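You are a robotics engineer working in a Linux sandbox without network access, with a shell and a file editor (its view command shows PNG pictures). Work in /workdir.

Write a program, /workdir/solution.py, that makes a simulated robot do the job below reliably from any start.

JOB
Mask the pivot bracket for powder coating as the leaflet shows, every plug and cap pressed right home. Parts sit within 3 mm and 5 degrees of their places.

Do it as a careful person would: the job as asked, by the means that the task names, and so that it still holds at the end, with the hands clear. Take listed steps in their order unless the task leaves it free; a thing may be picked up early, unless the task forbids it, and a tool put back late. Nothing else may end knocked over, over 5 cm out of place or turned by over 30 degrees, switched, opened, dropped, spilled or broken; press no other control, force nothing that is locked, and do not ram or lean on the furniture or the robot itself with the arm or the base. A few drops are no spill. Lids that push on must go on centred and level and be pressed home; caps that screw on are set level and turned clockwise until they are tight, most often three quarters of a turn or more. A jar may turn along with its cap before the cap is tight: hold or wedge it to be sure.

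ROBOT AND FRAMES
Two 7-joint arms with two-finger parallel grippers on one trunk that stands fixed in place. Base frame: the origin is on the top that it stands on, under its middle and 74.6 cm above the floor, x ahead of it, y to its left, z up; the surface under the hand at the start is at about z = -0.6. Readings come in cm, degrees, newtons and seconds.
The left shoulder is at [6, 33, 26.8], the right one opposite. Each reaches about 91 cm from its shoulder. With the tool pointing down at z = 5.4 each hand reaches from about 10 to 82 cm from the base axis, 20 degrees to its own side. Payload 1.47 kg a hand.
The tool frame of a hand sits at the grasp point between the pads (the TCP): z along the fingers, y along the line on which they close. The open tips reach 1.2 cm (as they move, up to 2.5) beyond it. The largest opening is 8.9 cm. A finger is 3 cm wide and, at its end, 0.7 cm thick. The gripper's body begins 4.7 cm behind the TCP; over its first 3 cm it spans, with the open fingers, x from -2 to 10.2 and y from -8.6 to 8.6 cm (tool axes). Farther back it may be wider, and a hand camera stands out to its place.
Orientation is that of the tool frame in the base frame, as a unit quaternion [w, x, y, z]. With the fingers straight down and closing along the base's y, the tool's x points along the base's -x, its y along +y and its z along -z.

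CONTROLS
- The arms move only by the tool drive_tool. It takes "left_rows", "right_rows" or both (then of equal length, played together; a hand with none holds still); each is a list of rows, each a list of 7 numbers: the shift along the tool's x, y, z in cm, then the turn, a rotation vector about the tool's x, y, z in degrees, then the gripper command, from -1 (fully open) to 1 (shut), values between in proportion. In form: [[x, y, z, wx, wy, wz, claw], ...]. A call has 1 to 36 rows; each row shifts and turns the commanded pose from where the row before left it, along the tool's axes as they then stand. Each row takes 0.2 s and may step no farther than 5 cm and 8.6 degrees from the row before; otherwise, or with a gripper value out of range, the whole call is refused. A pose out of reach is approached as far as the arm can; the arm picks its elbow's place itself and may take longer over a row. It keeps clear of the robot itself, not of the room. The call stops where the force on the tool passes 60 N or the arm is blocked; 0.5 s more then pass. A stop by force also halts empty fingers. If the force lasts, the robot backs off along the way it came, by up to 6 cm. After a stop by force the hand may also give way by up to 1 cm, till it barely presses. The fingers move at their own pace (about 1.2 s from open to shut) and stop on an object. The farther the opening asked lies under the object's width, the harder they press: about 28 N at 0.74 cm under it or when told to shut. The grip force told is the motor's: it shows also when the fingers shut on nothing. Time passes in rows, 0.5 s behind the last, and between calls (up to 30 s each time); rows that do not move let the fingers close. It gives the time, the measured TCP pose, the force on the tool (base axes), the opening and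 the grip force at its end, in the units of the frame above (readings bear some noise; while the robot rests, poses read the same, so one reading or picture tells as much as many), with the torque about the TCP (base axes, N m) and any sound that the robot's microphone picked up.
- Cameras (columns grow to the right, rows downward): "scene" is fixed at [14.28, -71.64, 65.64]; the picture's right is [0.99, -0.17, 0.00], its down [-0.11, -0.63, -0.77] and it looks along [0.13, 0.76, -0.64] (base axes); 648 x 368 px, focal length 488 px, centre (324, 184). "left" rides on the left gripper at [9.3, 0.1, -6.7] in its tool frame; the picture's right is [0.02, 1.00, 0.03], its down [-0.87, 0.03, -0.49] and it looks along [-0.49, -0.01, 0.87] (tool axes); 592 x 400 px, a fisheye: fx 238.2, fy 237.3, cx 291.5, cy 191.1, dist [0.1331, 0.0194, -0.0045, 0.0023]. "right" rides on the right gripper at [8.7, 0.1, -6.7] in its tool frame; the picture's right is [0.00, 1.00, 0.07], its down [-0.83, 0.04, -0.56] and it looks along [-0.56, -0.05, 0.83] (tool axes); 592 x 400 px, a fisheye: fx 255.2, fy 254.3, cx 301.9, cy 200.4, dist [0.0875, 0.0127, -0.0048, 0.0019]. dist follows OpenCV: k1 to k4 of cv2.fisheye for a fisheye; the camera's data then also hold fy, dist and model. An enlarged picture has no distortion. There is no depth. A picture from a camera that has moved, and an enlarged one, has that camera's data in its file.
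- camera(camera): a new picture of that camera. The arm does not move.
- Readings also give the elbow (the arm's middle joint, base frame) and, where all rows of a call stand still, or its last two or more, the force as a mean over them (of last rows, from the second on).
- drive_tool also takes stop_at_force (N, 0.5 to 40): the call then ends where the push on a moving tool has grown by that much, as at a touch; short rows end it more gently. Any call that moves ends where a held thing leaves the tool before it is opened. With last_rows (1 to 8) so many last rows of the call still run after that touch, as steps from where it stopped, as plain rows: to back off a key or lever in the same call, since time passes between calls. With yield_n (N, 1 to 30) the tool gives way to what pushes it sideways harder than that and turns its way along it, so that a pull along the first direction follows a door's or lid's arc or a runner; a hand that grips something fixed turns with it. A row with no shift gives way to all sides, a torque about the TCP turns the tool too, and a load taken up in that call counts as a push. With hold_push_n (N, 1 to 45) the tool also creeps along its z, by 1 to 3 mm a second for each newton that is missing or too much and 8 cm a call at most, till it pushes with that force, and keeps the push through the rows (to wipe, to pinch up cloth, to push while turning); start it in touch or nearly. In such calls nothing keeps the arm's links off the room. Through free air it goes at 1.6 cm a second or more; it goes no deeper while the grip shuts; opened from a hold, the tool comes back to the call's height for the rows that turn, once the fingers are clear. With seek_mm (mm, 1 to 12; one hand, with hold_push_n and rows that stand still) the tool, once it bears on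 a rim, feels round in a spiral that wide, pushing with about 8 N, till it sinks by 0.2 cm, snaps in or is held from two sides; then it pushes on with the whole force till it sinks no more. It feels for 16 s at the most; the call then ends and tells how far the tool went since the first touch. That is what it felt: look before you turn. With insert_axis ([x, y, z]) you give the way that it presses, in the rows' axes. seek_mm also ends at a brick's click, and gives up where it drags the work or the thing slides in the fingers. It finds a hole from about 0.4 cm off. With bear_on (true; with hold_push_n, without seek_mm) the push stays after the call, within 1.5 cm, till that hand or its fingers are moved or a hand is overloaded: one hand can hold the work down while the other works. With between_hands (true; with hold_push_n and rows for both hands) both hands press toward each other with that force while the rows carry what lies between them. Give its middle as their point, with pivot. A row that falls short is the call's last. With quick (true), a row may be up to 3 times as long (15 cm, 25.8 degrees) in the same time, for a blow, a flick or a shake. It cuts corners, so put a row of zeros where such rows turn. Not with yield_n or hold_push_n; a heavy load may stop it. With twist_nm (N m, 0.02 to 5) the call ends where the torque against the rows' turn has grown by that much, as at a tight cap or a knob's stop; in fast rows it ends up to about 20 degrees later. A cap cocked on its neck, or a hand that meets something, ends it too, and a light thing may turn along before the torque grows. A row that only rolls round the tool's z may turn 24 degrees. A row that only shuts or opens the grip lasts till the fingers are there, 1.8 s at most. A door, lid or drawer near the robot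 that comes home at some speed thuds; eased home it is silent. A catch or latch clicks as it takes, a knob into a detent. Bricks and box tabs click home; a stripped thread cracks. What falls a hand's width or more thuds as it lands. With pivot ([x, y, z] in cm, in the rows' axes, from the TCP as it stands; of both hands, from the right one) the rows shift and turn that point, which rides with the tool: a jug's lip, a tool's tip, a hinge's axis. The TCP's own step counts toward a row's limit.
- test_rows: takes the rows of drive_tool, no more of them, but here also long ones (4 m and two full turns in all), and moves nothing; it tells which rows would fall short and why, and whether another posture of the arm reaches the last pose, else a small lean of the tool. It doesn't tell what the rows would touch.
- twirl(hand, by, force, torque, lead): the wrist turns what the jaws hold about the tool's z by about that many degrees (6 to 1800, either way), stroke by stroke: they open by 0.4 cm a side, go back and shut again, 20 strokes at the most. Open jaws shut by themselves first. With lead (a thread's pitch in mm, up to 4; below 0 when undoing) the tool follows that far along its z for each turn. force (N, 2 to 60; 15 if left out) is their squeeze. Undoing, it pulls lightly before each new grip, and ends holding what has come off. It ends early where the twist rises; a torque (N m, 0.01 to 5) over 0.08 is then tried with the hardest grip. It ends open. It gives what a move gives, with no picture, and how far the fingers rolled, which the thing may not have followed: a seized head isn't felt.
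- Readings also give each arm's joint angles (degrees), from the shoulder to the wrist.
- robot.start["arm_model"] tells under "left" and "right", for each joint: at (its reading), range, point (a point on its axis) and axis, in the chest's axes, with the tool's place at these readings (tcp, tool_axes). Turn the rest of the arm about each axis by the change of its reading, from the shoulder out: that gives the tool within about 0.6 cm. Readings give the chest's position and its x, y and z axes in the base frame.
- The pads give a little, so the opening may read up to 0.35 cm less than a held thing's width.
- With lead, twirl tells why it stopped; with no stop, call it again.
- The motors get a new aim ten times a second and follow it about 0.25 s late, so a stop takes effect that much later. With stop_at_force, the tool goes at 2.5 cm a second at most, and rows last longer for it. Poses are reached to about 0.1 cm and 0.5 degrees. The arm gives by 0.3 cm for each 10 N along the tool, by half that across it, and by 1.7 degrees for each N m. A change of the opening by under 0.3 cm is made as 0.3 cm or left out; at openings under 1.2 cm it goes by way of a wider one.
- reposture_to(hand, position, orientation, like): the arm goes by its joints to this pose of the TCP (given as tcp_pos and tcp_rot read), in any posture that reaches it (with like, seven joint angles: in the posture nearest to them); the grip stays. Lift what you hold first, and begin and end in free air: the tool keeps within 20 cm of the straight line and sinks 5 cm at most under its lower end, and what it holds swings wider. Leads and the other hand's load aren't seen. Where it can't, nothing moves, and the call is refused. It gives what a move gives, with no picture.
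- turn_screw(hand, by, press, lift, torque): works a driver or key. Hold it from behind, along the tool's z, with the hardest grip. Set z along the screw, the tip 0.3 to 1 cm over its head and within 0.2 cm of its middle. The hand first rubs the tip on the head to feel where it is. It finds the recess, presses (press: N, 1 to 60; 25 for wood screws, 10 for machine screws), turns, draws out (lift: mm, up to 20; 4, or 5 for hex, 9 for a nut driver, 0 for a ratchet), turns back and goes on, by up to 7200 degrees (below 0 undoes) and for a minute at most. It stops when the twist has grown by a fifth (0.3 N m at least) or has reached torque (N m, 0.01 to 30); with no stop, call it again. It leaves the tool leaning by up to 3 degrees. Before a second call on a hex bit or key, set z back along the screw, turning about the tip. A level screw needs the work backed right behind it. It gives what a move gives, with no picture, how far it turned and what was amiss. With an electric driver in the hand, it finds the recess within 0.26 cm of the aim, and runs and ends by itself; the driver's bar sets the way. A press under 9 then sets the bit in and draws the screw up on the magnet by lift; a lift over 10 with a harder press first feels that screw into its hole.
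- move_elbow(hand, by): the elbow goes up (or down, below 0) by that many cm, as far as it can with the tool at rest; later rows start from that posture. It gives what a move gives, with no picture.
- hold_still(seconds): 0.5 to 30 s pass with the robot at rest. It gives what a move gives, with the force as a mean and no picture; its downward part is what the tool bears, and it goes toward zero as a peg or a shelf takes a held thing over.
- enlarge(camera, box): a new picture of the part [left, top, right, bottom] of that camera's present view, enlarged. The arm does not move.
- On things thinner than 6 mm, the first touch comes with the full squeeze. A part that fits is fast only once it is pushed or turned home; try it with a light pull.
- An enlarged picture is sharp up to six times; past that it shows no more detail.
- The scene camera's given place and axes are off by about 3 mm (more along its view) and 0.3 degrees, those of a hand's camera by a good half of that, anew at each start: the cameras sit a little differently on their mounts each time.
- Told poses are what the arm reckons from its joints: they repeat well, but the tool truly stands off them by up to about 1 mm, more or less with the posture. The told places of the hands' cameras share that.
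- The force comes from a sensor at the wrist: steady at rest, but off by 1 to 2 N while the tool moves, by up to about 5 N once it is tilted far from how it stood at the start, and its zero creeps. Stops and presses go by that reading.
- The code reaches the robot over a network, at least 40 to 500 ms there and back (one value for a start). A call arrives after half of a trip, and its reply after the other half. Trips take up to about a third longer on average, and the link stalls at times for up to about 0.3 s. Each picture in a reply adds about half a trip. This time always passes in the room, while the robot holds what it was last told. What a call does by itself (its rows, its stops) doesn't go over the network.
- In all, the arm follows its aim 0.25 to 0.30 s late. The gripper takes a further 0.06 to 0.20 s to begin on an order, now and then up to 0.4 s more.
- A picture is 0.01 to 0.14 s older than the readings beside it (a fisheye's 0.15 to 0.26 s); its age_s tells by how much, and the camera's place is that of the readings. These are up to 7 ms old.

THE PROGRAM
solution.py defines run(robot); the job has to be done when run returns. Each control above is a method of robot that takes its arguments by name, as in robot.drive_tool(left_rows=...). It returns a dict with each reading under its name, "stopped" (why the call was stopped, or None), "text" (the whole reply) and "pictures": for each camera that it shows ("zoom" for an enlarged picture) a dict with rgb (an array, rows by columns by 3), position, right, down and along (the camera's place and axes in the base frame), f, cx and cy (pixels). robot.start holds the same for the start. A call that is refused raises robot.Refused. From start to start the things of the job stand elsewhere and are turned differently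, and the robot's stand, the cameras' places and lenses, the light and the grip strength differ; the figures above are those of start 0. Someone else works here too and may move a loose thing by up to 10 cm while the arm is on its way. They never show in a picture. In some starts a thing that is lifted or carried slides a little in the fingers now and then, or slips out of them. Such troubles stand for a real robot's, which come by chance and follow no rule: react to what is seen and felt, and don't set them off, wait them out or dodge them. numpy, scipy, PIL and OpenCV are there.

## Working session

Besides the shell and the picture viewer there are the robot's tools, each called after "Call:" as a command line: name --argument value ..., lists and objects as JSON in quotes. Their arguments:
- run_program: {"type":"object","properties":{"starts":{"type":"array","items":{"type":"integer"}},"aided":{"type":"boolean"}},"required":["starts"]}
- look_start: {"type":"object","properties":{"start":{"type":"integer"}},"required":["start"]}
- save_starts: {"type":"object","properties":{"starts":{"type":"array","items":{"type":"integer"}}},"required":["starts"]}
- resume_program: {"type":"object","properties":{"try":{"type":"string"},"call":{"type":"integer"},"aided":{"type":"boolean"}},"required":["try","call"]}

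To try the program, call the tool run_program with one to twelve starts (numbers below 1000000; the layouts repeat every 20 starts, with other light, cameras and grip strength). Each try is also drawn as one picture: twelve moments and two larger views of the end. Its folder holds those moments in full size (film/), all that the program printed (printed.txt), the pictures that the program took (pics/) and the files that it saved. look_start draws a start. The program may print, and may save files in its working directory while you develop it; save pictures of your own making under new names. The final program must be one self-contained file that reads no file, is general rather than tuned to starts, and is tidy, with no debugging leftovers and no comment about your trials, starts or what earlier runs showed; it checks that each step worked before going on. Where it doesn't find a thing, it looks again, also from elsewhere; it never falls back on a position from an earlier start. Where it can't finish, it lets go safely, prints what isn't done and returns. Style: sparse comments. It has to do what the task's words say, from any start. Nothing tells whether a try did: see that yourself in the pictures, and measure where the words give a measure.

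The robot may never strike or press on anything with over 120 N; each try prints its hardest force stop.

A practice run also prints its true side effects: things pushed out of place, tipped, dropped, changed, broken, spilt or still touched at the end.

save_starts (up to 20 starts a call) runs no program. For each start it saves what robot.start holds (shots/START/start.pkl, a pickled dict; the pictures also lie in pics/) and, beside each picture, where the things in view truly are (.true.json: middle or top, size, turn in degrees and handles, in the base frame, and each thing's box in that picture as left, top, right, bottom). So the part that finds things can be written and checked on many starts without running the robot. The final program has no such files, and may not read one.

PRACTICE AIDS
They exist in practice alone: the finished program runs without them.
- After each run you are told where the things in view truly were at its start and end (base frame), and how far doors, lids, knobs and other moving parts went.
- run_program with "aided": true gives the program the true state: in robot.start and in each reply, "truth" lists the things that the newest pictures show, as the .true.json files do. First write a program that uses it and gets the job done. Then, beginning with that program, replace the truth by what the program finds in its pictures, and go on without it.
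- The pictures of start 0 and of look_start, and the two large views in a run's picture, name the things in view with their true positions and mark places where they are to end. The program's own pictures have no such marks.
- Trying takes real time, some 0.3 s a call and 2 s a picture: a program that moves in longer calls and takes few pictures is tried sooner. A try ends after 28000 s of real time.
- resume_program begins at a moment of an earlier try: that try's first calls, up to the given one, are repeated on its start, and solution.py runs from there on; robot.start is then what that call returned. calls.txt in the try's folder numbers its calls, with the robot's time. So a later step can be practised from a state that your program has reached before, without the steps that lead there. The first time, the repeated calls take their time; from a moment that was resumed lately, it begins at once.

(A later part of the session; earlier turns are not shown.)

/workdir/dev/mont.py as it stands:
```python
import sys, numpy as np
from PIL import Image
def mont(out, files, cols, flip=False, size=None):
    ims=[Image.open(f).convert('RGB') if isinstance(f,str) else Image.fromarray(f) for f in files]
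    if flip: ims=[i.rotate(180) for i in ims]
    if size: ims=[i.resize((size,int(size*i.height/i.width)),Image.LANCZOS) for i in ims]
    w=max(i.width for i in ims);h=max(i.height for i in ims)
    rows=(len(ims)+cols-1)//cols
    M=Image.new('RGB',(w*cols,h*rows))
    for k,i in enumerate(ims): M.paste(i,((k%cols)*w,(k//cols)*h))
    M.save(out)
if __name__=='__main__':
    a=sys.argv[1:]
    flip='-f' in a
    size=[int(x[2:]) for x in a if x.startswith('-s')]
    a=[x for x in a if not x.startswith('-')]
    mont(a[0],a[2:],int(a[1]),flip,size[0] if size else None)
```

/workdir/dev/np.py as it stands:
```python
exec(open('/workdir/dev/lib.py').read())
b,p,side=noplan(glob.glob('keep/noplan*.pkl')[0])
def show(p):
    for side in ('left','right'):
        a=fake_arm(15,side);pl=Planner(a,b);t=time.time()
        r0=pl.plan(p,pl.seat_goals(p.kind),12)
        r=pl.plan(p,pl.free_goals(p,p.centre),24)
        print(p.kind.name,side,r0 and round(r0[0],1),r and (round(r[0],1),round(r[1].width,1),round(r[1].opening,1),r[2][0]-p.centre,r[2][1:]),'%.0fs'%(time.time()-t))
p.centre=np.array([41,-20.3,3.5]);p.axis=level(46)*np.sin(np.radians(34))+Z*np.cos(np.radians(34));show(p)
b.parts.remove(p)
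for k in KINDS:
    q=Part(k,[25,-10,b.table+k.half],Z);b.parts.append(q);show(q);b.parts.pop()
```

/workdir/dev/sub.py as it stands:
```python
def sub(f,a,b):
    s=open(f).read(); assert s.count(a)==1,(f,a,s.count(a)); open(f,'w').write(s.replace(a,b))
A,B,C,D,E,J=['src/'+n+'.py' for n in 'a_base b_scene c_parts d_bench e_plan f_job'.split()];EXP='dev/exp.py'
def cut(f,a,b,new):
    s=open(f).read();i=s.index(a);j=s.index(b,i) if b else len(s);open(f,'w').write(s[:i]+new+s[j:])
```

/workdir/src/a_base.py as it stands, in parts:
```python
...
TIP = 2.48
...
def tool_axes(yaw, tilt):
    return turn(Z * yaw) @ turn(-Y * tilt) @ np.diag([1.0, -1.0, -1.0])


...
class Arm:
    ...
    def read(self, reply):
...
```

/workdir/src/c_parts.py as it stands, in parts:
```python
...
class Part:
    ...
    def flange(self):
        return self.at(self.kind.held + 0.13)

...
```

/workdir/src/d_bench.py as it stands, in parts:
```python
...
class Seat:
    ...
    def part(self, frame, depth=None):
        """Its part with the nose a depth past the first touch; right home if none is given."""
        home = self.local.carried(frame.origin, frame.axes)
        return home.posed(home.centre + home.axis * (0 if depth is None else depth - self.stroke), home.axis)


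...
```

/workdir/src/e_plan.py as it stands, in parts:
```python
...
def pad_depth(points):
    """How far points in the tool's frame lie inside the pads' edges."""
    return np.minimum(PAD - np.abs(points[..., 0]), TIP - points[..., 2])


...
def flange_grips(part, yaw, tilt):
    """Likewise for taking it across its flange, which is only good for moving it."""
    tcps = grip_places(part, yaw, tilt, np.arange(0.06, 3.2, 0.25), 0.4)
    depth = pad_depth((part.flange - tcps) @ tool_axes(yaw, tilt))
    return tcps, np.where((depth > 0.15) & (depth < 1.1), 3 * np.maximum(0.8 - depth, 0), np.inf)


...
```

```bash
cd /workdir && cat src/f_job.py
```

```text
TOUCH_FORCE = 5
ENTRY_FORCE = 17
CAP_FORCE = 28
HOME_FORCE = 50
SQUEEZE = {BLUE: 0.9, GREEN: 0.9, RED: 0.9, YELLOW: 0.45, ORANGE: 0.6}
SURVEYS = [[(40, 100), (10, 110)], [(42, -40), (20, 60), (-4, 140)]]
NUDGES = np.array([(0, 0), (0, 0), (1, 0), (-1, 0), (0.5, 0.9), (0.5, -0.9),
                   (2, 0), (-2, 0), (-0.5, 0.9), (-0.5, -0.9)])


class Job:
    def __init__(self, robot):
        self.robot = robot
        self.arms = [Arm(robot, 'left'), Arm(robot, 'right')]
        self.bench = self.held = None
        self.frames, self.palettes = {}, {}
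        self.troubles, self.laid = [], []

    @staticmethod
    def rest_pose(arm):
        return arm.viewpoint(np.array([32, 35 * arm.sign, 0]), -100 * arm.sign, 20, 42)

    def rest(self):
        arm, pose = self.arm, self.rest_pose(self.arm)
        route = arm.route(*pose, 30)
        arm.follow(route if arm.can(route) else route[:1])
        arm.unwind(*pose)
        arm.move(arm.route(*pose, 30))

    def use(self, arm):
        if arm is not self.arm:
            self.rest()
        self.arm = arm
        if self.bench:
            self.bench.bracket = self.frames.get(arm, self.bench.bracket)

    def go(self, tcp, yaw, tilt):
        """Goes over everything to a pose; low over the bench it comes down slowly and stops at a touch."""
        arm = self.arm
        route = Planner(arm, self.bench).route(tcp, yaw, tilt)
        if not arm.can(route):
            self.rest()
            route = Planner(arm, self.bench).route(tcp, yaw, tilt)
            if not arm.can(route):
                raise Miss('a pose is out of reach')
        over, yaw, _ = route[-2]
        descent = min(over[2], self.bench.table + 15) - tcp[2]
        if descent > 0.5:
            arm.move(route[:-1] + [(tcp + descent * Z, yaw, tilt)])
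            arm.move(route[-1:], 1, stop_at_force=12)
        else:
            arm.move(route)

    def overview(self, y, yaw):
        """A whole picture and two enlarged ones from high over a strip of the bench."""
        arm = self.arm
        arm.set_opening(WIDE_OPEN)
        arm.move(arm.route(*arm.viewpoint(np.array([32, y * arm.sign, 0]), -yaw * arm.sign, 20, 42), 30))
        return arm, arm.snapshot(), [arm.zoom(np.array([x, (y + 1) * arm.sign, 0]), 19) for x in (17, 45)]

    def calibrate_hand(self, frame):
        """Finds the bracket in this arm's own reckoning, by sight and by a touch on its wall."""
        arm, views, middle = self.arm, [], frame.world([0, 0, 3])
        arm.set_opening(0)
        for yaw, tilt in ((20, 30), (90, 10), (160, -25), (160, 5)):
            arm.move(arm.route(*arm.viewpoint(middle, frame.yaw - arm.sign * yaw, tilt, 27), 20))
            views.append(arm.zoom(middle, 14))
        frame, _ = search_bracket(views, np.append(frame.origin, frame.yaw), (4, 4, 1, 10))
        frame, _, agree = calibrate(views, frame)
        if agree < 0.5:
            raise Miss('the bracket is not seen clearly')
        top = frame.world([5.2, 0, 6 + TIP])
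        arm.move(arm.route(top + 1.2 * Z, frame.yaw - arm.sign * 160, 0, 16))
        if not arm.feel(top - Z):
            raise Miss('the bracket is not where it was seen')
        self.frames[arm], arm.mount, _ = calibrate(views, frame, arm.tcp[2] - 6 - TIP)

    def find_bracket(self, round_):
        shots = []
        for arm in self.arms:
            self.arm = arm
            self.rest()
        for arm in self.arms:
            self.use(arm)
            shots += [self.overview(y, yaw) for y, yaw in ((42, 50), (35, 100), (10, 110 + 15 * round_))]
            frame, score = search_bracket([whole for _, whole, _ in shots])
            if score < 0.6 or round_:
                shots.append(self.overview(-4, 140))
                frame, score = search_bracket([whole for _, whole, _ in shots])
            self.calibrate_hand(frame)
        self.bench = Bench(self.frames[self.arm], [-Z] + [arm.shoulder * [1, 1, 0] - Z for arm in self.arms])
        for arm in self.arms:
            own = [tile for owner, _, tiles in shots if owner is arm for tile in tiles]
            self.palettes[arm] = Palette(own, self.bench)
        self.take_stock(shots)

    def take_stock(self, shots):
        bench = self.bench
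        for arm, whole, tiles in shots:
            for view in [whole] + tiles:
                view.correct(arm.mount)
        wholes, palettes = [s[1] for s in shots], [self.palettes[s[0]] for s in shots]
        bench.find_furniture(wholes)
        known, bench.boards = bench.boards, {}
        for half, turns in ((PEG_BOARD, 171), (PLUG_BOARD, 81), (PEG_BOARD, 171)):
            if half not in bench.boards:
                bench.find_board(half, wholes, palettes, [(8, 60), (-56, 56), (0, turns)])
        bench.boards = {**known, **bench.boards}
        bench.parts = []
        bench.note([part for arm, _, tiles in shots for tile in tiles
                    for part in find_parts(tile, self.palettes[arm], bench)], 1.3)

    def survey(self, round_):
        """Looks over the whole bench, from other sides each round."""
        shots = []
        for arm in sorted(self.arms, key=lambda a: a is not self.arm):
            self.use(arm)
            shots += [self.overview(y, yaw) for y, yaw in SURVEYS[round_ % 2]]
        self.take_stock(shots)

    def close_view(self, spot, other=None):
        """A picture of a spot from nearby; from another side than an earlier view, if one is given."""
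        arm, bench, poses = self.arm, self.bench, []
        for aside in range(-150, 151, 30):
            for tilt in (25, 10, -5, -20, 50):
                yaw = arm.bearing(spot) + aside
                sight = tool_axes(yaw, tilt - 25)[:, 2]
                if not other or between(sight, spot - other.eye) > 22:
                    cost = abs(yaw - arm.yaw) / 90 + abs(aside * arm.sign + 60) / 200 + abs(tilt - 15) / 25
                    cost += bench.cover(spot, sight) - 0.5 * (tilt == 25)
                    poses.append((cost, arm.viewpoint(spot, yaw, tilt, 25)))
        arm.set_opening(3)
        planner, hand = Planner(arm, bench), Hand(0, 3)
        for _, (tcp, yaw, tilt) in sorted(poses, key=lambda p: p[0]):
            if hand.risk(bench, tcp[None], tool_axes(yaw, tilt))[0] == 0 and planner.strain(tcp, yaw, tilt, 2) < 2:
                self.go(tcp, yaw, tilt)
                return arm.zoom(spot, 12)
        raise Miss('there is no viewpoint')

    def look_closely(self, spot):
        """Places the parts and boards round a spot from two viewpoints."""
        bench, palette = self.bench, self.palettes[self.arm]
        views = [self.close_view(spot)]
        views.append(self.close_view(spot, views[0]))
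        for half, frame in list(bench.boards.items()):
            (x, y, _), yaw = frame.origin, frame.yaw
            near = [(x - 1.5, x + 1.5), (y - 1.5, y + 1.5), (yaw - 9, yaw + 9)]
            far = [(x - 12, x + 12), (y - 12, y + 12), (0, 171)]
            in_view = (np.abs(frame.local(spot)[:2]) - half).max() < 3
            if in_view and not bench.find_board(half, views, [palette] * 2, near):
                bench.find_board(half, views + [self.arm.snapshot()], [palette] * 3, far)
        found = []
        for view, other in (views, views[::-1]):
            for part in find_parts(view, palette, bench):
                if any(view.spacing(part.centre, p.centre) < 0.6 for p in found):
                    continue
                if other.shows(part.centre):
                    images = [palette.strength(v, part.kind) for v in (view, other)]
                    part = settle_pose(part.options, [view, other], images)
                else:
                    part.score = 0.41
                if part.score > 0.4:
                    found.append(part)

        def outdated(part):
            surroundings = part.centre + 2 * np.r_[np.eye(3), -np.eye(3)]
            return (all(view.shows(surroundings).all() for view in views) or norm(part.centre - spot) < 3
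                    or any(norm((part.centre - new.centre)[:2]) < 1.2 for new in found))

        bench.parts = [part for part in bench.parts if not outdated(part)]
        bench.note(found, 1.0)

    def pick(self, part, hand, pose):
        arm, (tcp, yaw, tilt) = self.arm, pose
        arm.grips_tried.append((part.centre, yaw, tilt))
        arm.set_opening(hand.opening)
        self.go(tcp + 5 * Z, yaw, tilt)
        view = arm.zoom(part.centre, 3.5)
        image = self.palettes[arm].strength(view, part.kind)
        seen = refine(part, [view], [image], at_rest(part, 0.005, 0.1), WIDE_SEARCH)
        if seen.score < 0.45 or norm(seen.centre - part.centre) > 0.5 or between(seen.axis, part.axis) > 12:
            raise Miss('the part has moved')
        swing = 0 if part.upright else wrap(heading(seen.axis) - heading(part.axis))
        tcp = seen.centre + turn(Z * swing) @ (tcp - part.centre)
        arm.move([(tcp + 3.8 * Z, arm.yaw + swing, tilt)])
        if arm.feel(tcp + 2 * Z) or (arm.feel(tcp) and arm.tcp[2] > tcp[2] + 0.25):
            raise Miss('the fingers met something')
        held = seen.in_tool(arm.tcp, arm.axes)
        askew = by_ends(held) and abs(held.axis[1]) < 0.93
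        arm.grip(0 if askew else hand.width - (0.45 if by_ends(held) else SQUEEZE[part.kind]))
        if not arm.holding or not (askew or -0.55 < arm.opening - hand.width < 0.3):
            arm.grip(hand.opening)
            raise Miss('the grip missed')
        self.held = held.posed(held.centre * [1, 0, 1], held.axis * ([1, 1, 1] if by_ends(held) else [1, 0, 1]))
        self.bench.parts.remove(part)
        arm.grips_tried.pop()
        arm.shift(2.5 * Z, 0.5)
        if not by_ends(held):
            lifted = self.see_held(arm.zoom(seen.centre + 2.5 * Z, 5), self.held.axis)
            if lifted.score > 0.45 and norm(lifted.nose - self.held.nose) > 0.7:
                self.held = lifted
                raise Miss('the part has slid in the fingers')

    def see_held(self, view, taken_axis, lean=None):
        """The held part in the tool's frame as a picture shows it, even if it has slid down."""
        arm, kind = self.arm, self.held.kind
        # The bright plate bleeds into the outline of a part in the fingers' shade.
        brush = cv2.getStructuringElement(cv2.MORPH_ELLIPSE, (5, 5) if kind is YELLOW else (3, 3))
        image = cv2.dilate(self.palettes[arm].purity(view, kind), brush)
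        if not kind.is_plug:
            view = view.squashed(np.clip(arm.opening / 2 / kind.radius, 0.5, 1))

        def fit(drop, lean):
            guess = self.held.carried(arm.tcp - drop * Z, arm.axes)
            sight = unit(guess.centre - view.eye)

            def priors(centre, axis):
                slide = centre - guess.centre
                return np.r_[slide / 0.3, slide @ sight / 0.02, (centre - arm.tcp) @ arm.axes[:, 1] / 0.03,
                             (axis @ arm.axes - taken_axis) / np.radians([lean, 0.3, lean])]

            return refine(guess, [view], [image], priors, WIDE_SEARCH).in_tool(arm.tcp, arm.axes)

        part = fit(0, lean or (1.5 if kind.is_plug else 0.3))
        if not lean and (part.score < 0.5 or norm((part.centre - self.held.centre)[::2]) > 0.2):
            def merit(p):
                return p.score - 0.5 * norm((arm.axes @ (p.centre - self.held.centre))[:2]) + 0.1 * (p is part)

            return max([part] + [fit(drop, 6) for drop in np.arange(0, 2.5, 0.25)], key=merit)
        return part

    def inspect(self, taken_axis):
        """Sees the held part and the bracket in one picture; gives the bracket's frame."""
        arm, frame = self.arm, self.bench.bracket
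        guess = self.held.carried(arm.tcp, arm.axes)
        view = arm.zoom(guess.nose, 6)
        part = self.see_held(view, taken_axis)
        if not arm.holding or part.score < 0.3:
            raise Miss('the part has slipped')
        self.held = part
        shift, _ = fit_edges([view], bracket_edges, lambda x: Frame(frame.origin + x, frame.yaw),
                             lambda x: np.append(x / 0.06, x @ guess.axis / 0.04),
                             np.zeros(3), (0.3, 0.15, 0.1, 0.06), [guess] + self.bench.all_parts())
        return Frame(frame.origin + shift, frame.yaw)

    def approach(self):
        """Brings the held part in front of a free seat and gives that seat."""
        for _ in range(2):
            planner = Planner(self.arm, self.bench)
            placed = planner.placing(self.held, planner.seat_goals(self.held.kind))
            if placed:
                _, seat, (tcp, yaw, tilt) = placed
                self.go(tcp - (HOVER + seat.entry) * seat.part(self.bench.bracket).axis, yaw, tilt)
                return seat
            self.rest()
        raise Miss('no seat can be reached with this grip')

    def start_plug(self, seat, mouth, way):
        """Pushes a plug in till it holds, from where its nose is at the mouth; tells whether it does."""
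        arm = self.arm
        bias, snaps, goal, home = arm.force, arm.snaps, mouth + 0.8 * way, mouth + seat.stroke * way
        touch = arm.push(goal, way, TOUCH_FORCE, bias)
        if touch > 0.7:
            return False
        short = arm.push(goal, way, ENTRY_FORCE, bias)
        if arm.snaps == snaps and (touch > 0.55 or short > 0.2 or seat.tries > 1):
            # A plug that slides back in the fingers feels like one that goes in, but it resists no pull.
            if short > 0.45 or not arm.tug(-way, bias):
                self.held.centre -= self.held.axis * np.clip(touch - short, 0, 0.4)
                return False
            arm.push(goal, way, ENTRY_FORCE, bias)
        hand = Hand(2 * BLUE.radius, 2 * BLUE.radius + 0.7)
        has_room = np.isfinite(hand.risk(self.bench, home[None], arm.axes, seat)[0])
        if seat.kind is BLUE and arm.snaps == snaps and has_room:
            arm.push(home + 0.25 * way, way, HOME_FORCE - 4, bias)
        return True

    def start_cap(self, seat, mouth, way):
        """Likewise for a cap. One that lands on its rim gives in the light grip, which only a picture shows."""
        arm, before = self.arm, self.held
        bias, sight = arm.force, unit(before.centre - arm.lens.eye)
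        short = arm.push(mouth + 0.6 * way, way, 2 * TOUCH_FORCE, bias)
        after = self.see_held(arm.zoom(before.carried(arm.tcp, arm.axes).nose, 6), before.axis, 6)
        moved = max(norm((after.at(s) - before.at(s))[::2]) for s in (0, 2 * seat.kind.half))
        if moved > 0.3 or after.score < 0.4 * before.score:
            self.held = after
            raise Miss('the part has slid in the fingers')
        if short + moved > 0.35:
            if sight @ before.axis > 0.4:
                # The touch tells what one picture can't: how far from the camera the cap is held.
                before.centre += sight * np.clip((short - 0.57) / (sight @ before.axis), -0.2, 0.2)
            return False
        arm.grip(0)
        hand = Hand(2 * seat.kind.radius, 2 * seat.kind.radius + 0.7)
        depths = np.linspace(seat.entry, seat.stroke, 5)
        free = np.isfinite(hand.risk(self.bench, mouth + depths[:, None] * way, arm.axes, seat))
        arm.push(mouth + depths[free].max(initial=seat.entry) * way, way, CAP_FORCE, bias)
        return True

    def insert(self):
        """Starts the held part on a free seat and lets go of it; gives the seat and its frame."""
        arm, taken, kind = self.arm, self.held, self.held.kind
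        seat, planned = self.approach(), taken
        for _ in range(len(NUDGES)):
            frame = self.inspect(taken.axis)
            way = seat.part(frame).axis
            if norm(self.held.centre - taken.centre) > 0.9 or between(self.held.axis, taken.axis) > 15:
                raise Miss('the part has slid in the fingers')
            if between(arm.axes @ self.held.axis, way) > 4 or norm(self.held.nose - planned.nose) > 0.5:
                seat, planned = self.approach(), self.held
                continue
            hover, snaps = (arm.aim, arm.yaw, arm.tilt), arm.snaps
            nudges = 0.17 * NUDGES if kind.is_plug else 0.1 * NUDGES + [0.04, 0]
            nudge = nudges[seat.tries % len(NUDGES)] @ [unit(np.cross(arm.axes[:, 1], way)), arm.axes[:, 1]]
            seat.tries += 1
            mouth = seat.part(frame, 0).nose - arm.axes @ self.held.nose + nudge
            holds = (self.start_plug if kind.is_plug else self.start_cap)(seat, mouth, way)
            arm.relax()
            if holds:
                arm.grip(2 * kind.radius + 0.7)
                self.held, seat.filled, seat.snapped = None, True, arm.snaps > snaps
                arm.shift(-0.3 * way, 0.5)
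                return seat, frame
            arm.move([hover], 0.5)
        raise Miss('the part does not go on')

    def seated(self, seat, frame):
        """Whether a part is seen on a seat from where the hand is."""
        view = self.arm.zoom(seat.part(frame).centre, 4)
        image, mouth = self.palettes[self.arm].purity(view, seat.kind), seat.part(frame, 0).nose
        for depth in np.arange(seat.stroke, 0, -0.5):
            guess = seat.part(frame, depth)
            guess = Part(seat.kind, guess.centre, guess.axis, sunk=seat.kind.is_plug)

            def priors(centre, axis):
                return np.r_[np.cross(centre - mouth, axis) / 0.03, (axis - guess.axis) / np.radians(3),
                             centre - guess.centre]

            part = refine(guess, [view], [image], priors)
            if part.score > 0.45 and between(part.axis, guess.axis) < 25:
                return True
        return False

    def lost(self, seat):
        """Notes that a seat's part has to be looked for round it."""
        seat.empty()
        self.bench.parts.append(seat.part(self.bench.bracket))
        return Miss('the part is not on its seat')

    def press(self, seat, frame):
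        """Presses a started part home with the shut fingers and feels how far it stands out."""
        arm, bench = self.arm, self.bench
        home = seat.part(frame)
        way, hand = home.axis, Hand(0, 0)
        seat.presses += 1
        if home.upright:
            goal = home.at(0) + TIP * Z
            liked = frame.yaw - arm.sign * 130
            yaws = sorted(arm.bearing(goal) + np.arange(-150, 151, 15), key=lambda yaw: abs(wrap(yaw - liked)))
            yaw = min(yaws, key=lambda yaw: hand.risk(bench, goal[None], tool_axes(yaw, 0), seat)[0])
        else:
            goal, yaw = home.at(0) + 1.2 * Z - (PAD - 0.1) * way, frame.yaw + 180
        start = goal - (seat.stroke + 0.3) * way
        over = start + (2 if home.upright else 4) * Z
        self.go(over, yaw, 0)
        if arm.opening < 1.9:
            arm.grip(3)
        if not seat.snapped and not self.seated(seat, frame):
            arm.set_opening(3)
            self.go(*arm.viewpoint(home.centre, frame.yaw - arm.sign * 150, 0, 25))
            if not self.seated(seat, frame):
                raise self.lost(seat)
            self.go(over, yaw, 0)
        arm.grip(0)
        arm.move([(start, arm.yaw, 0)], 1)
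        bias, snaps = arm.force, arm.snaps
        if not arm.feel(goal + 0.45 * way):
            raise self.lost(seat)
        if not seat.snapped or (goal - arm.tcp) @ way > 0.3:
            arm.push(goal + 0.5 * way, way, HOME_FORCE, bias)
        arm.push(goal + 0.5 * way, way, 12, bias)
        proud = (goal - arm.tcp) @ way
        arm.relax()
        arm.move([(start, arm.yaw, 0)], 1)
        if proud < -0.4:
            raise self.lost(seat)
        seat.snapped |= arm.snaps > snaps
        seat.pressed = proud < 0.3 if seat.snapped else proud < 0.1 and seat.presses > 1
        if not seat.pressed:
            raise Miss('the part stands %.1f mm proud' % (10 * proud))

    def lay_down(self, away_from=None):
        arm = self.arm
        for _ in range(2):
            planner = Planner(arm, self.bench)
            placed = planner.placing(self.held, planner.free_goals(self.held.carried(arm.tcp, arm.axes), away_from))
            if placed:
                tcp, yaw, tilt = placed[2]
                self.go(tcp + 3 * Z, yaw, tilt)
                return self.let_go(tcp - 0.4 * Z)
            self.rest()
        raise Miss('there is no room to lay the part down')

    def let_go(self, lowest):
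        """Lowers the held part till it touches and opens the fingers."""
        arm = self.arm
        arm.feel(lowest)
        arm.relax()
        arm.grip(arm.opening + 1.4)
        self.bench.parts.append(self.held.carried(arm.tcp, arm.axes))
        self.laid.append(self.bench.parts[-1].centre)
        self.held = None
        arm.shift(4 * Z, 1)

    def trouble_at(self, spot, arm=None):
        return sum(norm(spot - where) < 2.5 and arm in (None, who) for where, who in self.troubles)

    def urgency(self, part):
        """Parts that have fallen on the bracket come first, those that gave trouble last."""
        on_bracket = block(self.bench.bracket, (-7, -13, 0), (7, 13, 9))(part.centre) < 0
        return 2 * on_bracket + 0.5 * part.upright + part.centre[0] / 200 - self.trouble_at(part.centre)

    def fit_one(self, rough):
        """Takes the part seen at about this place to its seat, or else to a better place."""
        bench, kind, spot = self.bench, rough.kind, rough.centre

        def effort(arm):
            reach = norm((spot - arm.shoulder)[:2])
            return reach > 74, abs(reach - 30) - 7 * (arm is self.arm) + 22 * self.trouble_at(spot, arm)

        self.use(min(self.arms, key=effort))
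        if abs(self.arm.joints[2]) > 60 or self.arm.joints[5] < 0:
            self.rest()
        self.troubles.append((spot, self.arm))
        self.look_closely(spot)
        near = [p for p in bench.parts if p.kind is kind and norm(p.centre - spot) < 6]
        if not near:
            raise Miss('the part is no longer there')
        part = min(near, key=lambda p: norm(p.centre - spot))
        planner = Planner(self.arm, bench)
        direct = planner.plan(part, planner.seat_goals(kind), 12)
        moved_before = any(norm(part.centre - place) < 4 for place in self.laid)
        if not direct or (direct[0] > 7 and not moved_before):
            in_the_way = sorted(bench.parts, key=lambda p: norm(p.centre - part.centre))
            for other in in_the_way[:1 if direct else 3]:
                if norm(other.centre - part.centre) < 6:
                    goals = planner.free_goals(other, part.centre)
                    detour = planner.plan(other, goals, direct[0] - 1 if direct else 24)
                    if detour:
                        self.pick(other, *detour[1:])
                        return self.lay_down(part.centre)
        if not direct:
            raise Miss('the part cannot be taken from here')
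        self.pick(part, *direct[1:])
        self.press(*self.insert())

    def recover(self):
        """Takes the load off the hand, lays down what it still holds and takes it out of the way."""
        arm = self.arm
        for tries_left in (2, 1, 0):
            arm.relax()
            arm.follow([(arm.aim + 4 * Z, arm.yaw, arm.tilt)], 1)
            if self.held and not arm.holding:
                self.bench.parts.append(self.held.posed(np.append(arm.tcp[:2], self.bench.table + 1), X))
                self.held = None
            if not self.held:
                break
            with contextlib.suppress(Miss, self.robot.Refused):
                if tries_left:
                    self.lay_down()
                else:
                    self.let_go(np.append(arm.tcp[:2], self.bench.table))
        with contextlib.suppress(Miss, self.robot.Refused):
            self.rest()

    def attempt(self, step, *arguments):
        """Does a step and tells whether it worked."""
        try:
            step(*arguments)
            return True
        except (Miss, self.robot.Refused):
            self.recover()
            return False

    def fit_all(self, kind):
        bench, surveys = self.bench, 0
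        seats = [seat for seat in bench.seats if seat.kind is kind]
        for _ in range(14 + 4 * len(seats)):
            started = [seat for seat in seats if seat.filled and not seat.pressed and seat.presses < 4]
            loose = [part for part in bench.parts if part.kind is kind and self.trouble_at(part.centre) < 5]
            if started:
                self.attempt(self.press, started[0], bench.bracket)
            elif all(seat.filled for seat in seats) or (not loose and surveys > 3):
                return
            elif loose:
                if self.attempt(self.fit_one, max(loose, key=self.urgency)):
                    self.troubles.pop()
            else:
                self.attempt(self.survey, surveys)
                surveys += 1


def run(robot):
    job = Job(robot)
    if not any(job.attempt(job.find_bracket, round_) for round_ in range(3)):
        print('Not done: the bracket was not found.')
        return
    for round_ in (1, 0):
        if len(job.bench.boards) < 2 or not job.bench.tub:
            job.attempt(job.survey, round_)
    for kind in KINDS:
        job.fit_all(kind)
    job.attempt(job.rest)
    for seat in job.bench.seats:
        if not seat.pressed:
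            print('Not done: a %s has no %s pressed home.' % (seat.name, seat.kind.name))
```

```bash
cd /workdir && cp -r src backup/src_038 && python3 - <<'EOF'
exec(open('/workdir/dev/sub.py').read())
sub(E,'''    depth = pad_depth((part.flange - tcps) @ tool_axes(yaw, tilt))
    return tcps, np.where((depth > 0.15) & (depth < 1.1), 3 * np.maximum(0.8 - depth, 0), np.inf)
''','''    flange = (part.flange - tcps) @ tool_axes(yaw, tilt)
    depth = pad_depth(flange)
    cost = 3 * np.maximum(0.5 - depth, 0) + 0.5 * (TIP - flange[:, 2])
    return tcps, np.where((depth > 0.15) & (depth < 1.1), cost, np.inf)
''')
EOF
cat dev/lib.py | head -40; timeout 550 python3 dev/np.py
```

```text
import pickle,time,json,glob,sys
sys.path.insert(0,'/workdir/dev')
for _f in sorted(glob.glob('/workdir/src/*.py')): exec(compile(open(_f).read(),_f,'exec'))
from mont import mont
np.set_printoptions(suppress=True,linewidth=200,precision=2)
def start_views(i):
    s=pickle.load(open(f'/workdir/shots/{i}/start.pkl','rb'))
    class R: start=s
    o=[]
    for h in ('left','right'):
        a=Arm(R,h);o.append(View(s['pictures'][h],a.tcp,a.axes,8.88,a.mount))
    return o
def truth(i):
    T={}
    for c in ['scene','left','right']:
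        for t in json.load(open(f'/workdir/shots/{i}/pics/000_{c}.true.json'))['things']: T[(t['name'],tuple(t['centre']))]=t
    return list(T.values())
def dots(im,uv,col=(255,0,255),r=12):
    for q in np.reshape(uv,(-1,2)):
        if np.abs(q).max()<3000: cv2.circle(im,tuple((q*16).round().astype(int)),r,col,-1,cv2.LINE_AA,4)
    return im
S10=[0,1,2,4,5,7,9,13,16,17]
def load(i,run='007'):
    log,T,M=pickle.load(open(f'/workdir/runs/{run}_start{i}/log.pkl','rb'));V=[]
    for d in log:
        v=View.__new__(View);v.__dict__.update(d);v.correct(M[d['hand']=='right']);V.append(v)
    return V,T
import types
sys.modules['sol']=sys.modules[__name__]
def noplan(f):
    b,p,side=pickle.load(open(f,'rb'));K={k.name:k for k in KINDS}
    for q in b.parts+[p]+[s.local for s in b.seats]+b.seats: q.kind=K[q.kind.name]
    return b,p,side
def fake_arm(i,side):
    s=pickle.load(open(f'/workdir/shots/{i%20}/start.pkl','rb'))
    class R: start=s
    a=Arm(R,side);a.can=lambda poses:True;return a
def run_view(run,start,name,side,opening=0):
    from PIL import Image
    d=json.load(open(f'/workdir/runs/{run}_start{start}/pics/{name}.json'));d['rgb']=np.array(Image.open(f'/workdir/runs/{run}_start{start}/pics/{name}.png').convert('RGB'))
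medium plug left None (np.float64(10.3), np.float64(2.6), np.float64(3.1), array([-2.2 , -0.04,  1.25]), (np.float64(361.0), 30)) 5s
medium plug right None (np.float64(10.9), np.float64(2.9), np.float64(3.4), array([-1.67,  0.66,  1.25]), (np.float64(158.5), -30)) 6s
medium plug left None (np.float64(14.4), np.float64(2.3), np.float64(3.2), array([-0.85, -0.85,  1.99]), (225, -20)) 4s
medium plug right None (np.float64(14.3), np.float64(2.3), np.float64(3.2), array([-0.8 ,  1.39,  1.74]), (120, -20)) 2s
large plug left None (np.float64(17.9), np.float64(3.0), np.float64(3.9), array([-0.85, -0.85,  1.99]), (225, -20)) 2s
large plug right None None 15s
small plug left None (np.float64(16.4), np.float64(1.7), np.float64(2.6), array([-1.13, -1.13,  1.74]), (225, -20)) 3s
small plug right None None 12s
thin cap left None (np.float64(18.7), np.float64(1.5), np.float64(2.4), array([0.62, 2.32, 1.91]), (255, 55)) 12s
thin cap right None None 13s
wide cap left None (np.float64(16.6), np.float64(2.1), np.float64(3.0), array([-1.13, -1.13,  2.83]), (225, -30)) 1s
wide cap right None None 14s
```

```bash
cd /workdir && cat src/a_base.py
```

```text
"""Masks the pivot bracket: finds every plug and cap, sets it on its seat and presses it home.

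Lengths are in cm, angles in degrees, forces in newtons. A hand's pose is its TCP, the heading of
its camera side (yaw) and its lean (tilt; above zero with the camera side up).
"""
import contextlib
import copy

import cv2
import numpy as np
from numpy.linalg import norm
from scipy import ndimage
from scipy.spatial.transform import Rotation

X, Y, Z = np.eye(3)
TIP = 2.48
PAD = 1.6
WIDE_OPEN = 8.9
SIDEWAYS_GIVE = 0.035


def unit(v):
    v = np.asarray(v, float)
    return v / (norm(v, axis=-1, keepdims=True) + 1e-12)


def turn(vector):
    return Rotation.from_rotvec(np.radians(vector)).as_matrix()


def heading(v):
    return float(np.degrees(np.arctan2(v[1], v[0])))


def level(yaw):
    return np.array([np.cos(np.radians(yaw)), np.sin(np.radians(yaw)), 0.0])


def wrap(angle):
    return (angle + 180) % 360 - 180


def between(a, b):
    return float(np.degrees(np.arccos(np.clip(unit(a) @ unit(b), -1, 1))))


def tool_axes(yaw, tilt):
    return turn(Z * yaw) @ turn(-Y * tilt) @ np.diag([1.0, -1.0, -1.0])


def crosses_box(points, eye, low, high):
    """Whether the line of sight from each point to the eye passes through a box."""
    way = eye - points
    way = np.where(np.abs(way) < 1e-9, 1e-9, way)
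    a, b = (np.array(low) - points) / way, (np.array(high) - points) / way
    return np.maximum(np.minimum(a, b).max(-1), 0) < np.minimum(np.maximum(a, b).min(-1), 1)


class View:
    """A picture of a hand camera, with the hand's pose and opening when it was taken."""

    def __init__(self, picture, tcp, tool, opening, mount):
        self.rgb = picture.get('rgb')
        self.told_eye = np.array(picture['position'], float)
        self.told_axes = np.array([picture['right'], picture['down'], picture['along']], float).T
        self.focal = np.array([picture['f'], picture.get('fy', picture['f'])], float)
        self.centre = np.array([picture['cx'], picture['cy']], float)
        self.dist = picture['dist'] if picture.get('model') == 'fisheye' else None
        self.tcp, self.tool, self.opening = tcp, tool, opening
        self.correct(mount)

    def correct(self, mount):
        self.eye = self.told_eye + self.told_axes @ mount[:3]
        self.axes = self.told_axes @ turn(mount[3:])

    def squashed(self, share):
        """This view for a thing that the fingers squeeze to a share of its width."""
        view, y = copy.copy(self), self.tool[:, 1]
        view.eye = self.eye + y * ((self.eye - self.tcp) @ y) * (1 / share - 1)
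        view.axes = (np.eye(3) - (1 - share) * np.outer(y, y)) @ self.axes
        return view

    def project(self, points):
        q = (np.asarray(points, float) - self.eye) @ self.axes
        if self.dist is None:
            gain = 1 / np.maximum(q[..., 2], 1e-3)
        else:
            r = np.hypot(q[..., 0], q[..., 1]) + 1e-9
            t = np.arctan2(r, q[..., 2])
            gain = t * np.polyval([*self.dist[::-1], 1], t * t) / r
        return self.centre + self.focal * q[..., :2] * gain[..., None]

    def ray(self, pixel):
        return unit(self.axes @ np.append((np.asarray(pixel) - self.centre) / self.focal, 1))

    def at_height(self, pixel, z):
        ray = self.ray(pixel)
        return self.eye + ray * (z - self.eye[2]) / min(ray[2], -1e-3)

    def pixels_per_cm(self, point):
        return self.focal[0] / max((point - self.eye) @ self.axes[:, 2], 1.0)

    def spacing(self, a, b):
        """How far apart two points seem, in cm at the second one's distance."""
        return norm(self.project(a) - self.project(b)) / self.pixels_per_cm(b)

    def shows(self, points, margin=0.25):
        """Whether points lie inside the picture and aren't hidden by the hand itself."""
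        points = np.asarray(points, float)
        uv = self.project(points)
        seen = ((uv > 3) & (uv < np.array(self.rgb.shape[1::-1]) - 4)).all(-1)
        local, eye = (points - self.tcp) @ self.tool, (self.eye - self.tcp) @ self.tool
        gap, side = self.opening / 2 - margin, PAD + margin
        tip = TIP - 1.3 * (self.opening / WIDE_OPEN) ** 2 + margin
        for low, high in (([-side, gap, -5], [side, gap + 1.4 + 2 * margin, tip]),
                          ([-side, -gap - 1.4 - 2 * margin, -5], [side, -gap, tip]),
                          ([-side, gap, -9], [side, gap + 5, tip - 4]),
                          ([-side, -gap - 5, -9], [side, -gap, tip - 4]),
                          ([-3, -5.5, -30], [3.2, 5.5, -4.3])):
            seen &= ~crosses_box(local, eye, low, high)
        return seen


class Miss(Exception):
    """A step did not work."""


class Arm:
    def __init__(self, robot, side):
        self.robot, self.side = robot, side
        self.sign = 1 if side == 'left' else -1
        self.model = {k: np.array(v) for k, v in robot.start['arm_model'][side].items()}
        self.chest = np.array(robot.start['chest position'])
        self.shoulder = self.chest + self.model['point'][0]
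        self.claw = -1.0
        self.mount = np.zeros(6)
        self.snaps = 0
        self.grips_tried = []
        self.read(robot.start)
        self.resync()
        lens = robot.start['pictures'][side]
        lens = dict(lens, position=(lens['position'] - self.tcp) @ self.axes,
                    **{k: lens[k] @ self.axes for k in ('right', 'down', 'along')})
        self.lens = View(lens, np.zeros(3), np.eye(3), WIDE_OPEN, self.mount)

    def read(self, reply):
        w, x, y, z = reply[self.side + '_tcp_rot']
        self.axes = Rotation.from_quat([x, y, z, w]).as_matrix()
        self.tcp = np.array(reply[self.side + '_tcp_pos'], float)
        self.force = np.array(reply.get(self.side + '_mean force', reply[self.side + '_ft_force']), float)
        self.joints = np.array(reply[self.side + '_joint angles'], float)
        self.opening = reply[self.side + '_gripper_width']
        self.squeeze = reply[self.side + '_grasp_force']
        self.snaps += 'heard: snap' in reply['text']
        self.reply = reply

    @property
    def holding(self):
        return self.squeeze > 2 and self.opening > 0.5

    def bearing(self, point):
        return heading(point - self.shoulder)

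    def unwound(self, point, yaw):
        """The same heading, counted so that the wrist needn't pass its end stop."""
        return self.bearing(point) + wrap(yaw - self.bearing(point))

    def chain(self, joints):
        """Points on the joints' axes, those axes, and the tool's pose at these joint angles."""
        m = self.model
        steps = turn(m['axis'] * (joints - m['at'])[:, None])
        rot, shift, points, axes = np.eye(3), self.chest.copy(), [], []
        for step, point, axis in zip(steps, m['point'], m['axis']):
            points.append(rot @ point + shift)
            axes.append(rot @ axis)
            shift = shift + rot @ (point - step @ point)
            rot = rot @ step
        return np.array(points), np.array(axes), rot @ m['tcp'] + shift, rot @ m['tool_axes'].T

    def posture(self, tcp, yaw, tilt):
        """Joint angles with the elbow up for a pose, and how far they stay from their ends."""
        joints = np.array([-self.sign * self.bearing(tcp), 0, 0, 125, 0, 55,
                           self.sign * (yaw - self.bearing(tcp))], float)
        low, high = self.model['range'].T
        for k in range(30):
            points, axes, at, rot = self.chain(joints)
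            goal = tool_axes(yaw, tilt * min(1, k / 15))
            error = np.r_[tcp - at, 20 * Rotation.from_matrix(goal @ rot.T).as_rotvec()]
            jac = np.c_[np.cross(axes, at - points), 20 * axes].T
            inverse = jac.T @ np.linalg.inv(jac @ jac.T + np.eye(6))
            wish = np.clip(joints, low + 25, high - 25) - joints
            wish[2] -= 0.3 * joints[2]
            step = np.degrees(inverse @ error) + (np.eye(7) - inverse @ jac) @ wish * 0.5 * (k < 26)
            joints += step / max(1, np.abs(step).max() / 20)
        slack = np.minimum(joints - low, high - joints).min()
        return joints, slack if norm(error) < 0.3 else -90

    def strain(self, tcp, yaw, tilt):
        """The cost of a pose: infinite at the joints' ends, high near them or with the wrist bent backward."""
        joints, slack = self.posture(tcp, self.unwound(tcp, yaw), tilt)
        backward = abs(wrap(joints[4] + 180 * (joints[5] < 0)))
        return np.inf if slack < 4 else np.clip((backward - 95) / 20, 0, 3) + max(10 - slack, 0) / 5

    def drive(self, rows, **options):
        """Plays rows and tells why the call was stopped, if it was."""
        rows = [[float(v) for v in row] + [self.claw] for row in rows]
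        self.read(self.robot.drive_tool(**{self.side + '_rows': rows}, **options))
        return self.reply['stopped']

    def resync(self, yaw=None):
        """Takes the measured pose as the aim, its heading counted near a given one or as the wrist is wound."""
        if yaw is None:
            yaw = self.bearing(self.tcp) + self.sign * self.joints[6]
        self.aim, self.aim_axes = self.tcp.copy(), self.axes.copy()
        self.yaw = yaw + wrap(heading(np.cross(Z, self.axes[:, 1])) - yaw)
        self.tilt = float(np.degrees(np.arcsin(self.axes[2, 0])))

    def path(self, poses, step, angle):
        """Steps of x, y, z, yaw and tilt from the present aim through (tcp, yaw, tilt) poses."""
        steps = [np.r_[self.aim, self.yaw, self.tilt]]
        for pose in poses:
            start = steps[-1]
            change = np.hstack(pose) - start
            count = int(np.ceil(max(norm(change[:3]) / step, norm(change[3:]) / angle) - 1e-6))
            steps += [start + change * k / count for k in range(1, count + 1)]
        return steps[1:] or steps

    def rows(self, path):
        skew = np.degrees(Rotation.from_matrix(tool_axes(self.yaw, self.tilt).T @ self.aim_axes).as_rotvec())
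        path = [np.r_[self.aim, self.yaw, self.tilt]] * (int(norm(skew)) + 1 - len(path)) + path
        aim, axes, rows = self.aim, self.aim_axes, []
        for k, pose in enumerate(path, 1):
            new = tool_axes(*pose[3:]) @ turn(skew * (1 - k / len(path)))
            row = np.r_[(pose[:3] - aim) @ axes, np.degrees(Rotation.from_matrix(axes.T @ new).as_rotvec())]
            aim, axes = pose[:3], new
            rows.append(row)
        return rows

    def can(self, poses):
        rows = [row.tolist() + [self.claw] for row in self.rows(self.path(poses, 12, 20))]
        try:
            return self.robot.test_rows(**{self.side + '_rows': rows})['text'].startswith('every row')
        except self.robot.Refused:
            return False

    def follow(self, poses, step=4.5, **options):
        """Goes through poses; tells why it was stopped, if it was."""
        path = self.path(poses, step, 7.5)
        rows = self.rows(path)
        for k in range(0, len(rows), 36):
            stopped = self.drive(rows[k:k + 36], **options)
            if stopped:
                reached = min(path, key=lambda p: norm(p[:3] - self.tcp) + 40 * norm(tool_axes(*p[3:]) - self.axes))
                self.resync(reached[3])
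                return stopped
        self.aim, self.yaw, self.tilt = poses[-1]
        self.aim_axes = tool_axes(self.yaw, self.tilt)
        return None

    def move(self, poses, step=4.5, **options):
        """A move that ends in free air."""
        for _ in range(3):
            stopped = self.follow(poses, step, **options)
            miss = norm(self.tcp - self.aim)
            skew = np.degrees(Rotation.from_matrix(self.axes.T @ self.aim_axes).magnitude())
            if not stopped and miss < 0.2 and skew < 0.8:
                return
            self.resync(self.yaw)
            if stopped or miss > 2.5 or skew > 8:
                break
            poses = poses[-1:]
        if stopped or miss > 0.5 or skew > 2:
            raise Miss(stopped or 'a pose is out of reach')

    def shift(self, by, step=4.5):
        self.move([(self.aim + by, self.yaw, self.tilt)], step)

    def route(self, tcp, yaw, tilt, over):
        """Poses that rise to a height, cross over and come down on a pose."""
        tcp, yaw = np.asarray(tcp, float), self.unwound(tcp, yaw)
        start, end = np.append(self.aim[:2], max(self.aim[2], over)), np.append(tcp[:2], max(tcp[2], over))
        poses = [(start, self.yaw, self.tilt)]
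        middle = (start + end) / 2 - self.shoulder * [1, 1, 0]
        reach = min(28, *(norm((p - self.shoulder)[:2]) for p in (start, end)))
        if norm(middle[:2]) < reach:
            middle[:2] = unit(middle[:2]) * reach
            poses.append((middle + self.shoulder * [1, 1, 0], (self.yaw + yaw) / 2, (self.tilt + tilt) / 2))
        return poses + [(end, yaw, tilt), (tcp, yaw, tilt)]

    def feel(self, goal):
        """Goes slowly to a point; tells whether it met something on the way."""
        for _ in range(3):
            if self.follow([(self.aim + goal - self.tcp, self.yaw, self.tilt)], 0.3, stop_at_force=4):
                return True
            miss = norm(goal - self.tcp)
            if miss > 0.5:
                self.resync(self.yaw)
                raise Miss('a pose is out of reach')
            if miss < 0.06:
                break
        return False

    def push(self, goal, way, force, bias):
        """Pushes straight along a line, up to its goal, a force or a snap; tells how far short it ended.

        The arm bends aside under load, so each step aims off by as much as it is found to bend.
        """
        flat, snaps = np.eye(3) - np.outer(way, way), self.snaps
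        for _ in range(30):
            load, left = self.force - bias, (goal - self.tcp) @ way
            if -load @ way > force or left < 0.04:
                break
            step = min(0.35 if -load @ way < 42 else 0.2, left + 0.1)
            lead = (self.aim - self.tcp) @ way
            bend = flat @ (self.tcp - self.aim - SIDEWAYS_GIVE * load) * (1 + step * (lead > 0.25) / max(lead, 0.8))
            stopped = self.follow([(goal + way * (lead + step - left) - bend, self.yaw, self.tilt)], 0.25)
            if stopped or self.snaps > snaps:
                break
        return (goal - self.tcp) @ way

    def relax(self):
        self.follow([(self.tcp, self.yaw, self.tilt)], 0.8)

    def tug(self, way, bias):
        """Pulls lightly; tells whether the held thing is fast."""
        self.relax()
        start = self.tcp
        for _ in range(8):
            self.follow([(self.aim + 0.12 * way, self.yaw, self.tilt)])
            if (bias - self.force) @ way > 1.4:
                return True
            if (self.tcp - start) @ way > 0.3:
                break
        return False

    def set_opening(self, width):
        self.claw = float(np.clip(1 - 2 * width / WIDE_OPEN, -1, 1))

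    def grip(self, width):
        self.set_opening(width)
        self.drive(np.zeros((2, 6)))

    def snapshot(self):
        picture = self.robot.camera(camera=self.side)['pictures'][self.side]
        return View(picture, self.tcp, self.axes, self.opening, self.mount)

    def zoom(self, point, radius):
        """An enlarged picture of what lies within a radius of a point."""
        local = (point - self.tcp) @ self.axes
        size = np.array(self.lens.rgb.shape[1::-1])
        half = max(self.lens.focal[0] * np.arctan(radius / norm(local - self.lens.eye)), 30)
        middle = np.clip(self.lens.project(local), 20, size - 20)
        box = np.r_[np.maximum(middle - half, 0), np.minimum(middle + half, size)]
        picture = self.robot.enlarge(camera=self.side, box=[int(v) for v in box])['pictures']['zoom']
        return View(picture, self.tcp, self.axes, self.opening, self.mount)

    def viewpoint(self, point, yaw, tilt, distance):
        """The pose that shows a point clear of the fingers; at a tilt of 25 from straight above."""
        sight = turn(-25 * Y) @ Z
        return point - tool_axes(yaw, tilt) @ (self.lens.eye + distance * sight), yaw, tilt

    def unwind(self, tcp, yaw, tilt):
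        """Goes by the joints to a pose with the elbow up, where they have drifted far from that."""
        start, change = self.joints, self.posture(tcp, yaw, tilt)[0] - self.joints
        for share in np.linspace(0, 1, int(np.abs(change).max() / 35) + 1)[1:]:
            joints = start + share * change
            joints[3] -= 12 * np.sin(np.pi * share)
            _, _, at, axes = self.chain(joints)
            x, y, z, w = Rotation.from_matrix(axes).as_quat().tolist()
            with contextlib.suppress(self.robot.Refused):
                self.read(self.robot.reposture_to(hand=self.side, position=at.tolist(),
                                                  orientation=[w, x, y, z], like=joints.tolist()))
        self.resync()
```

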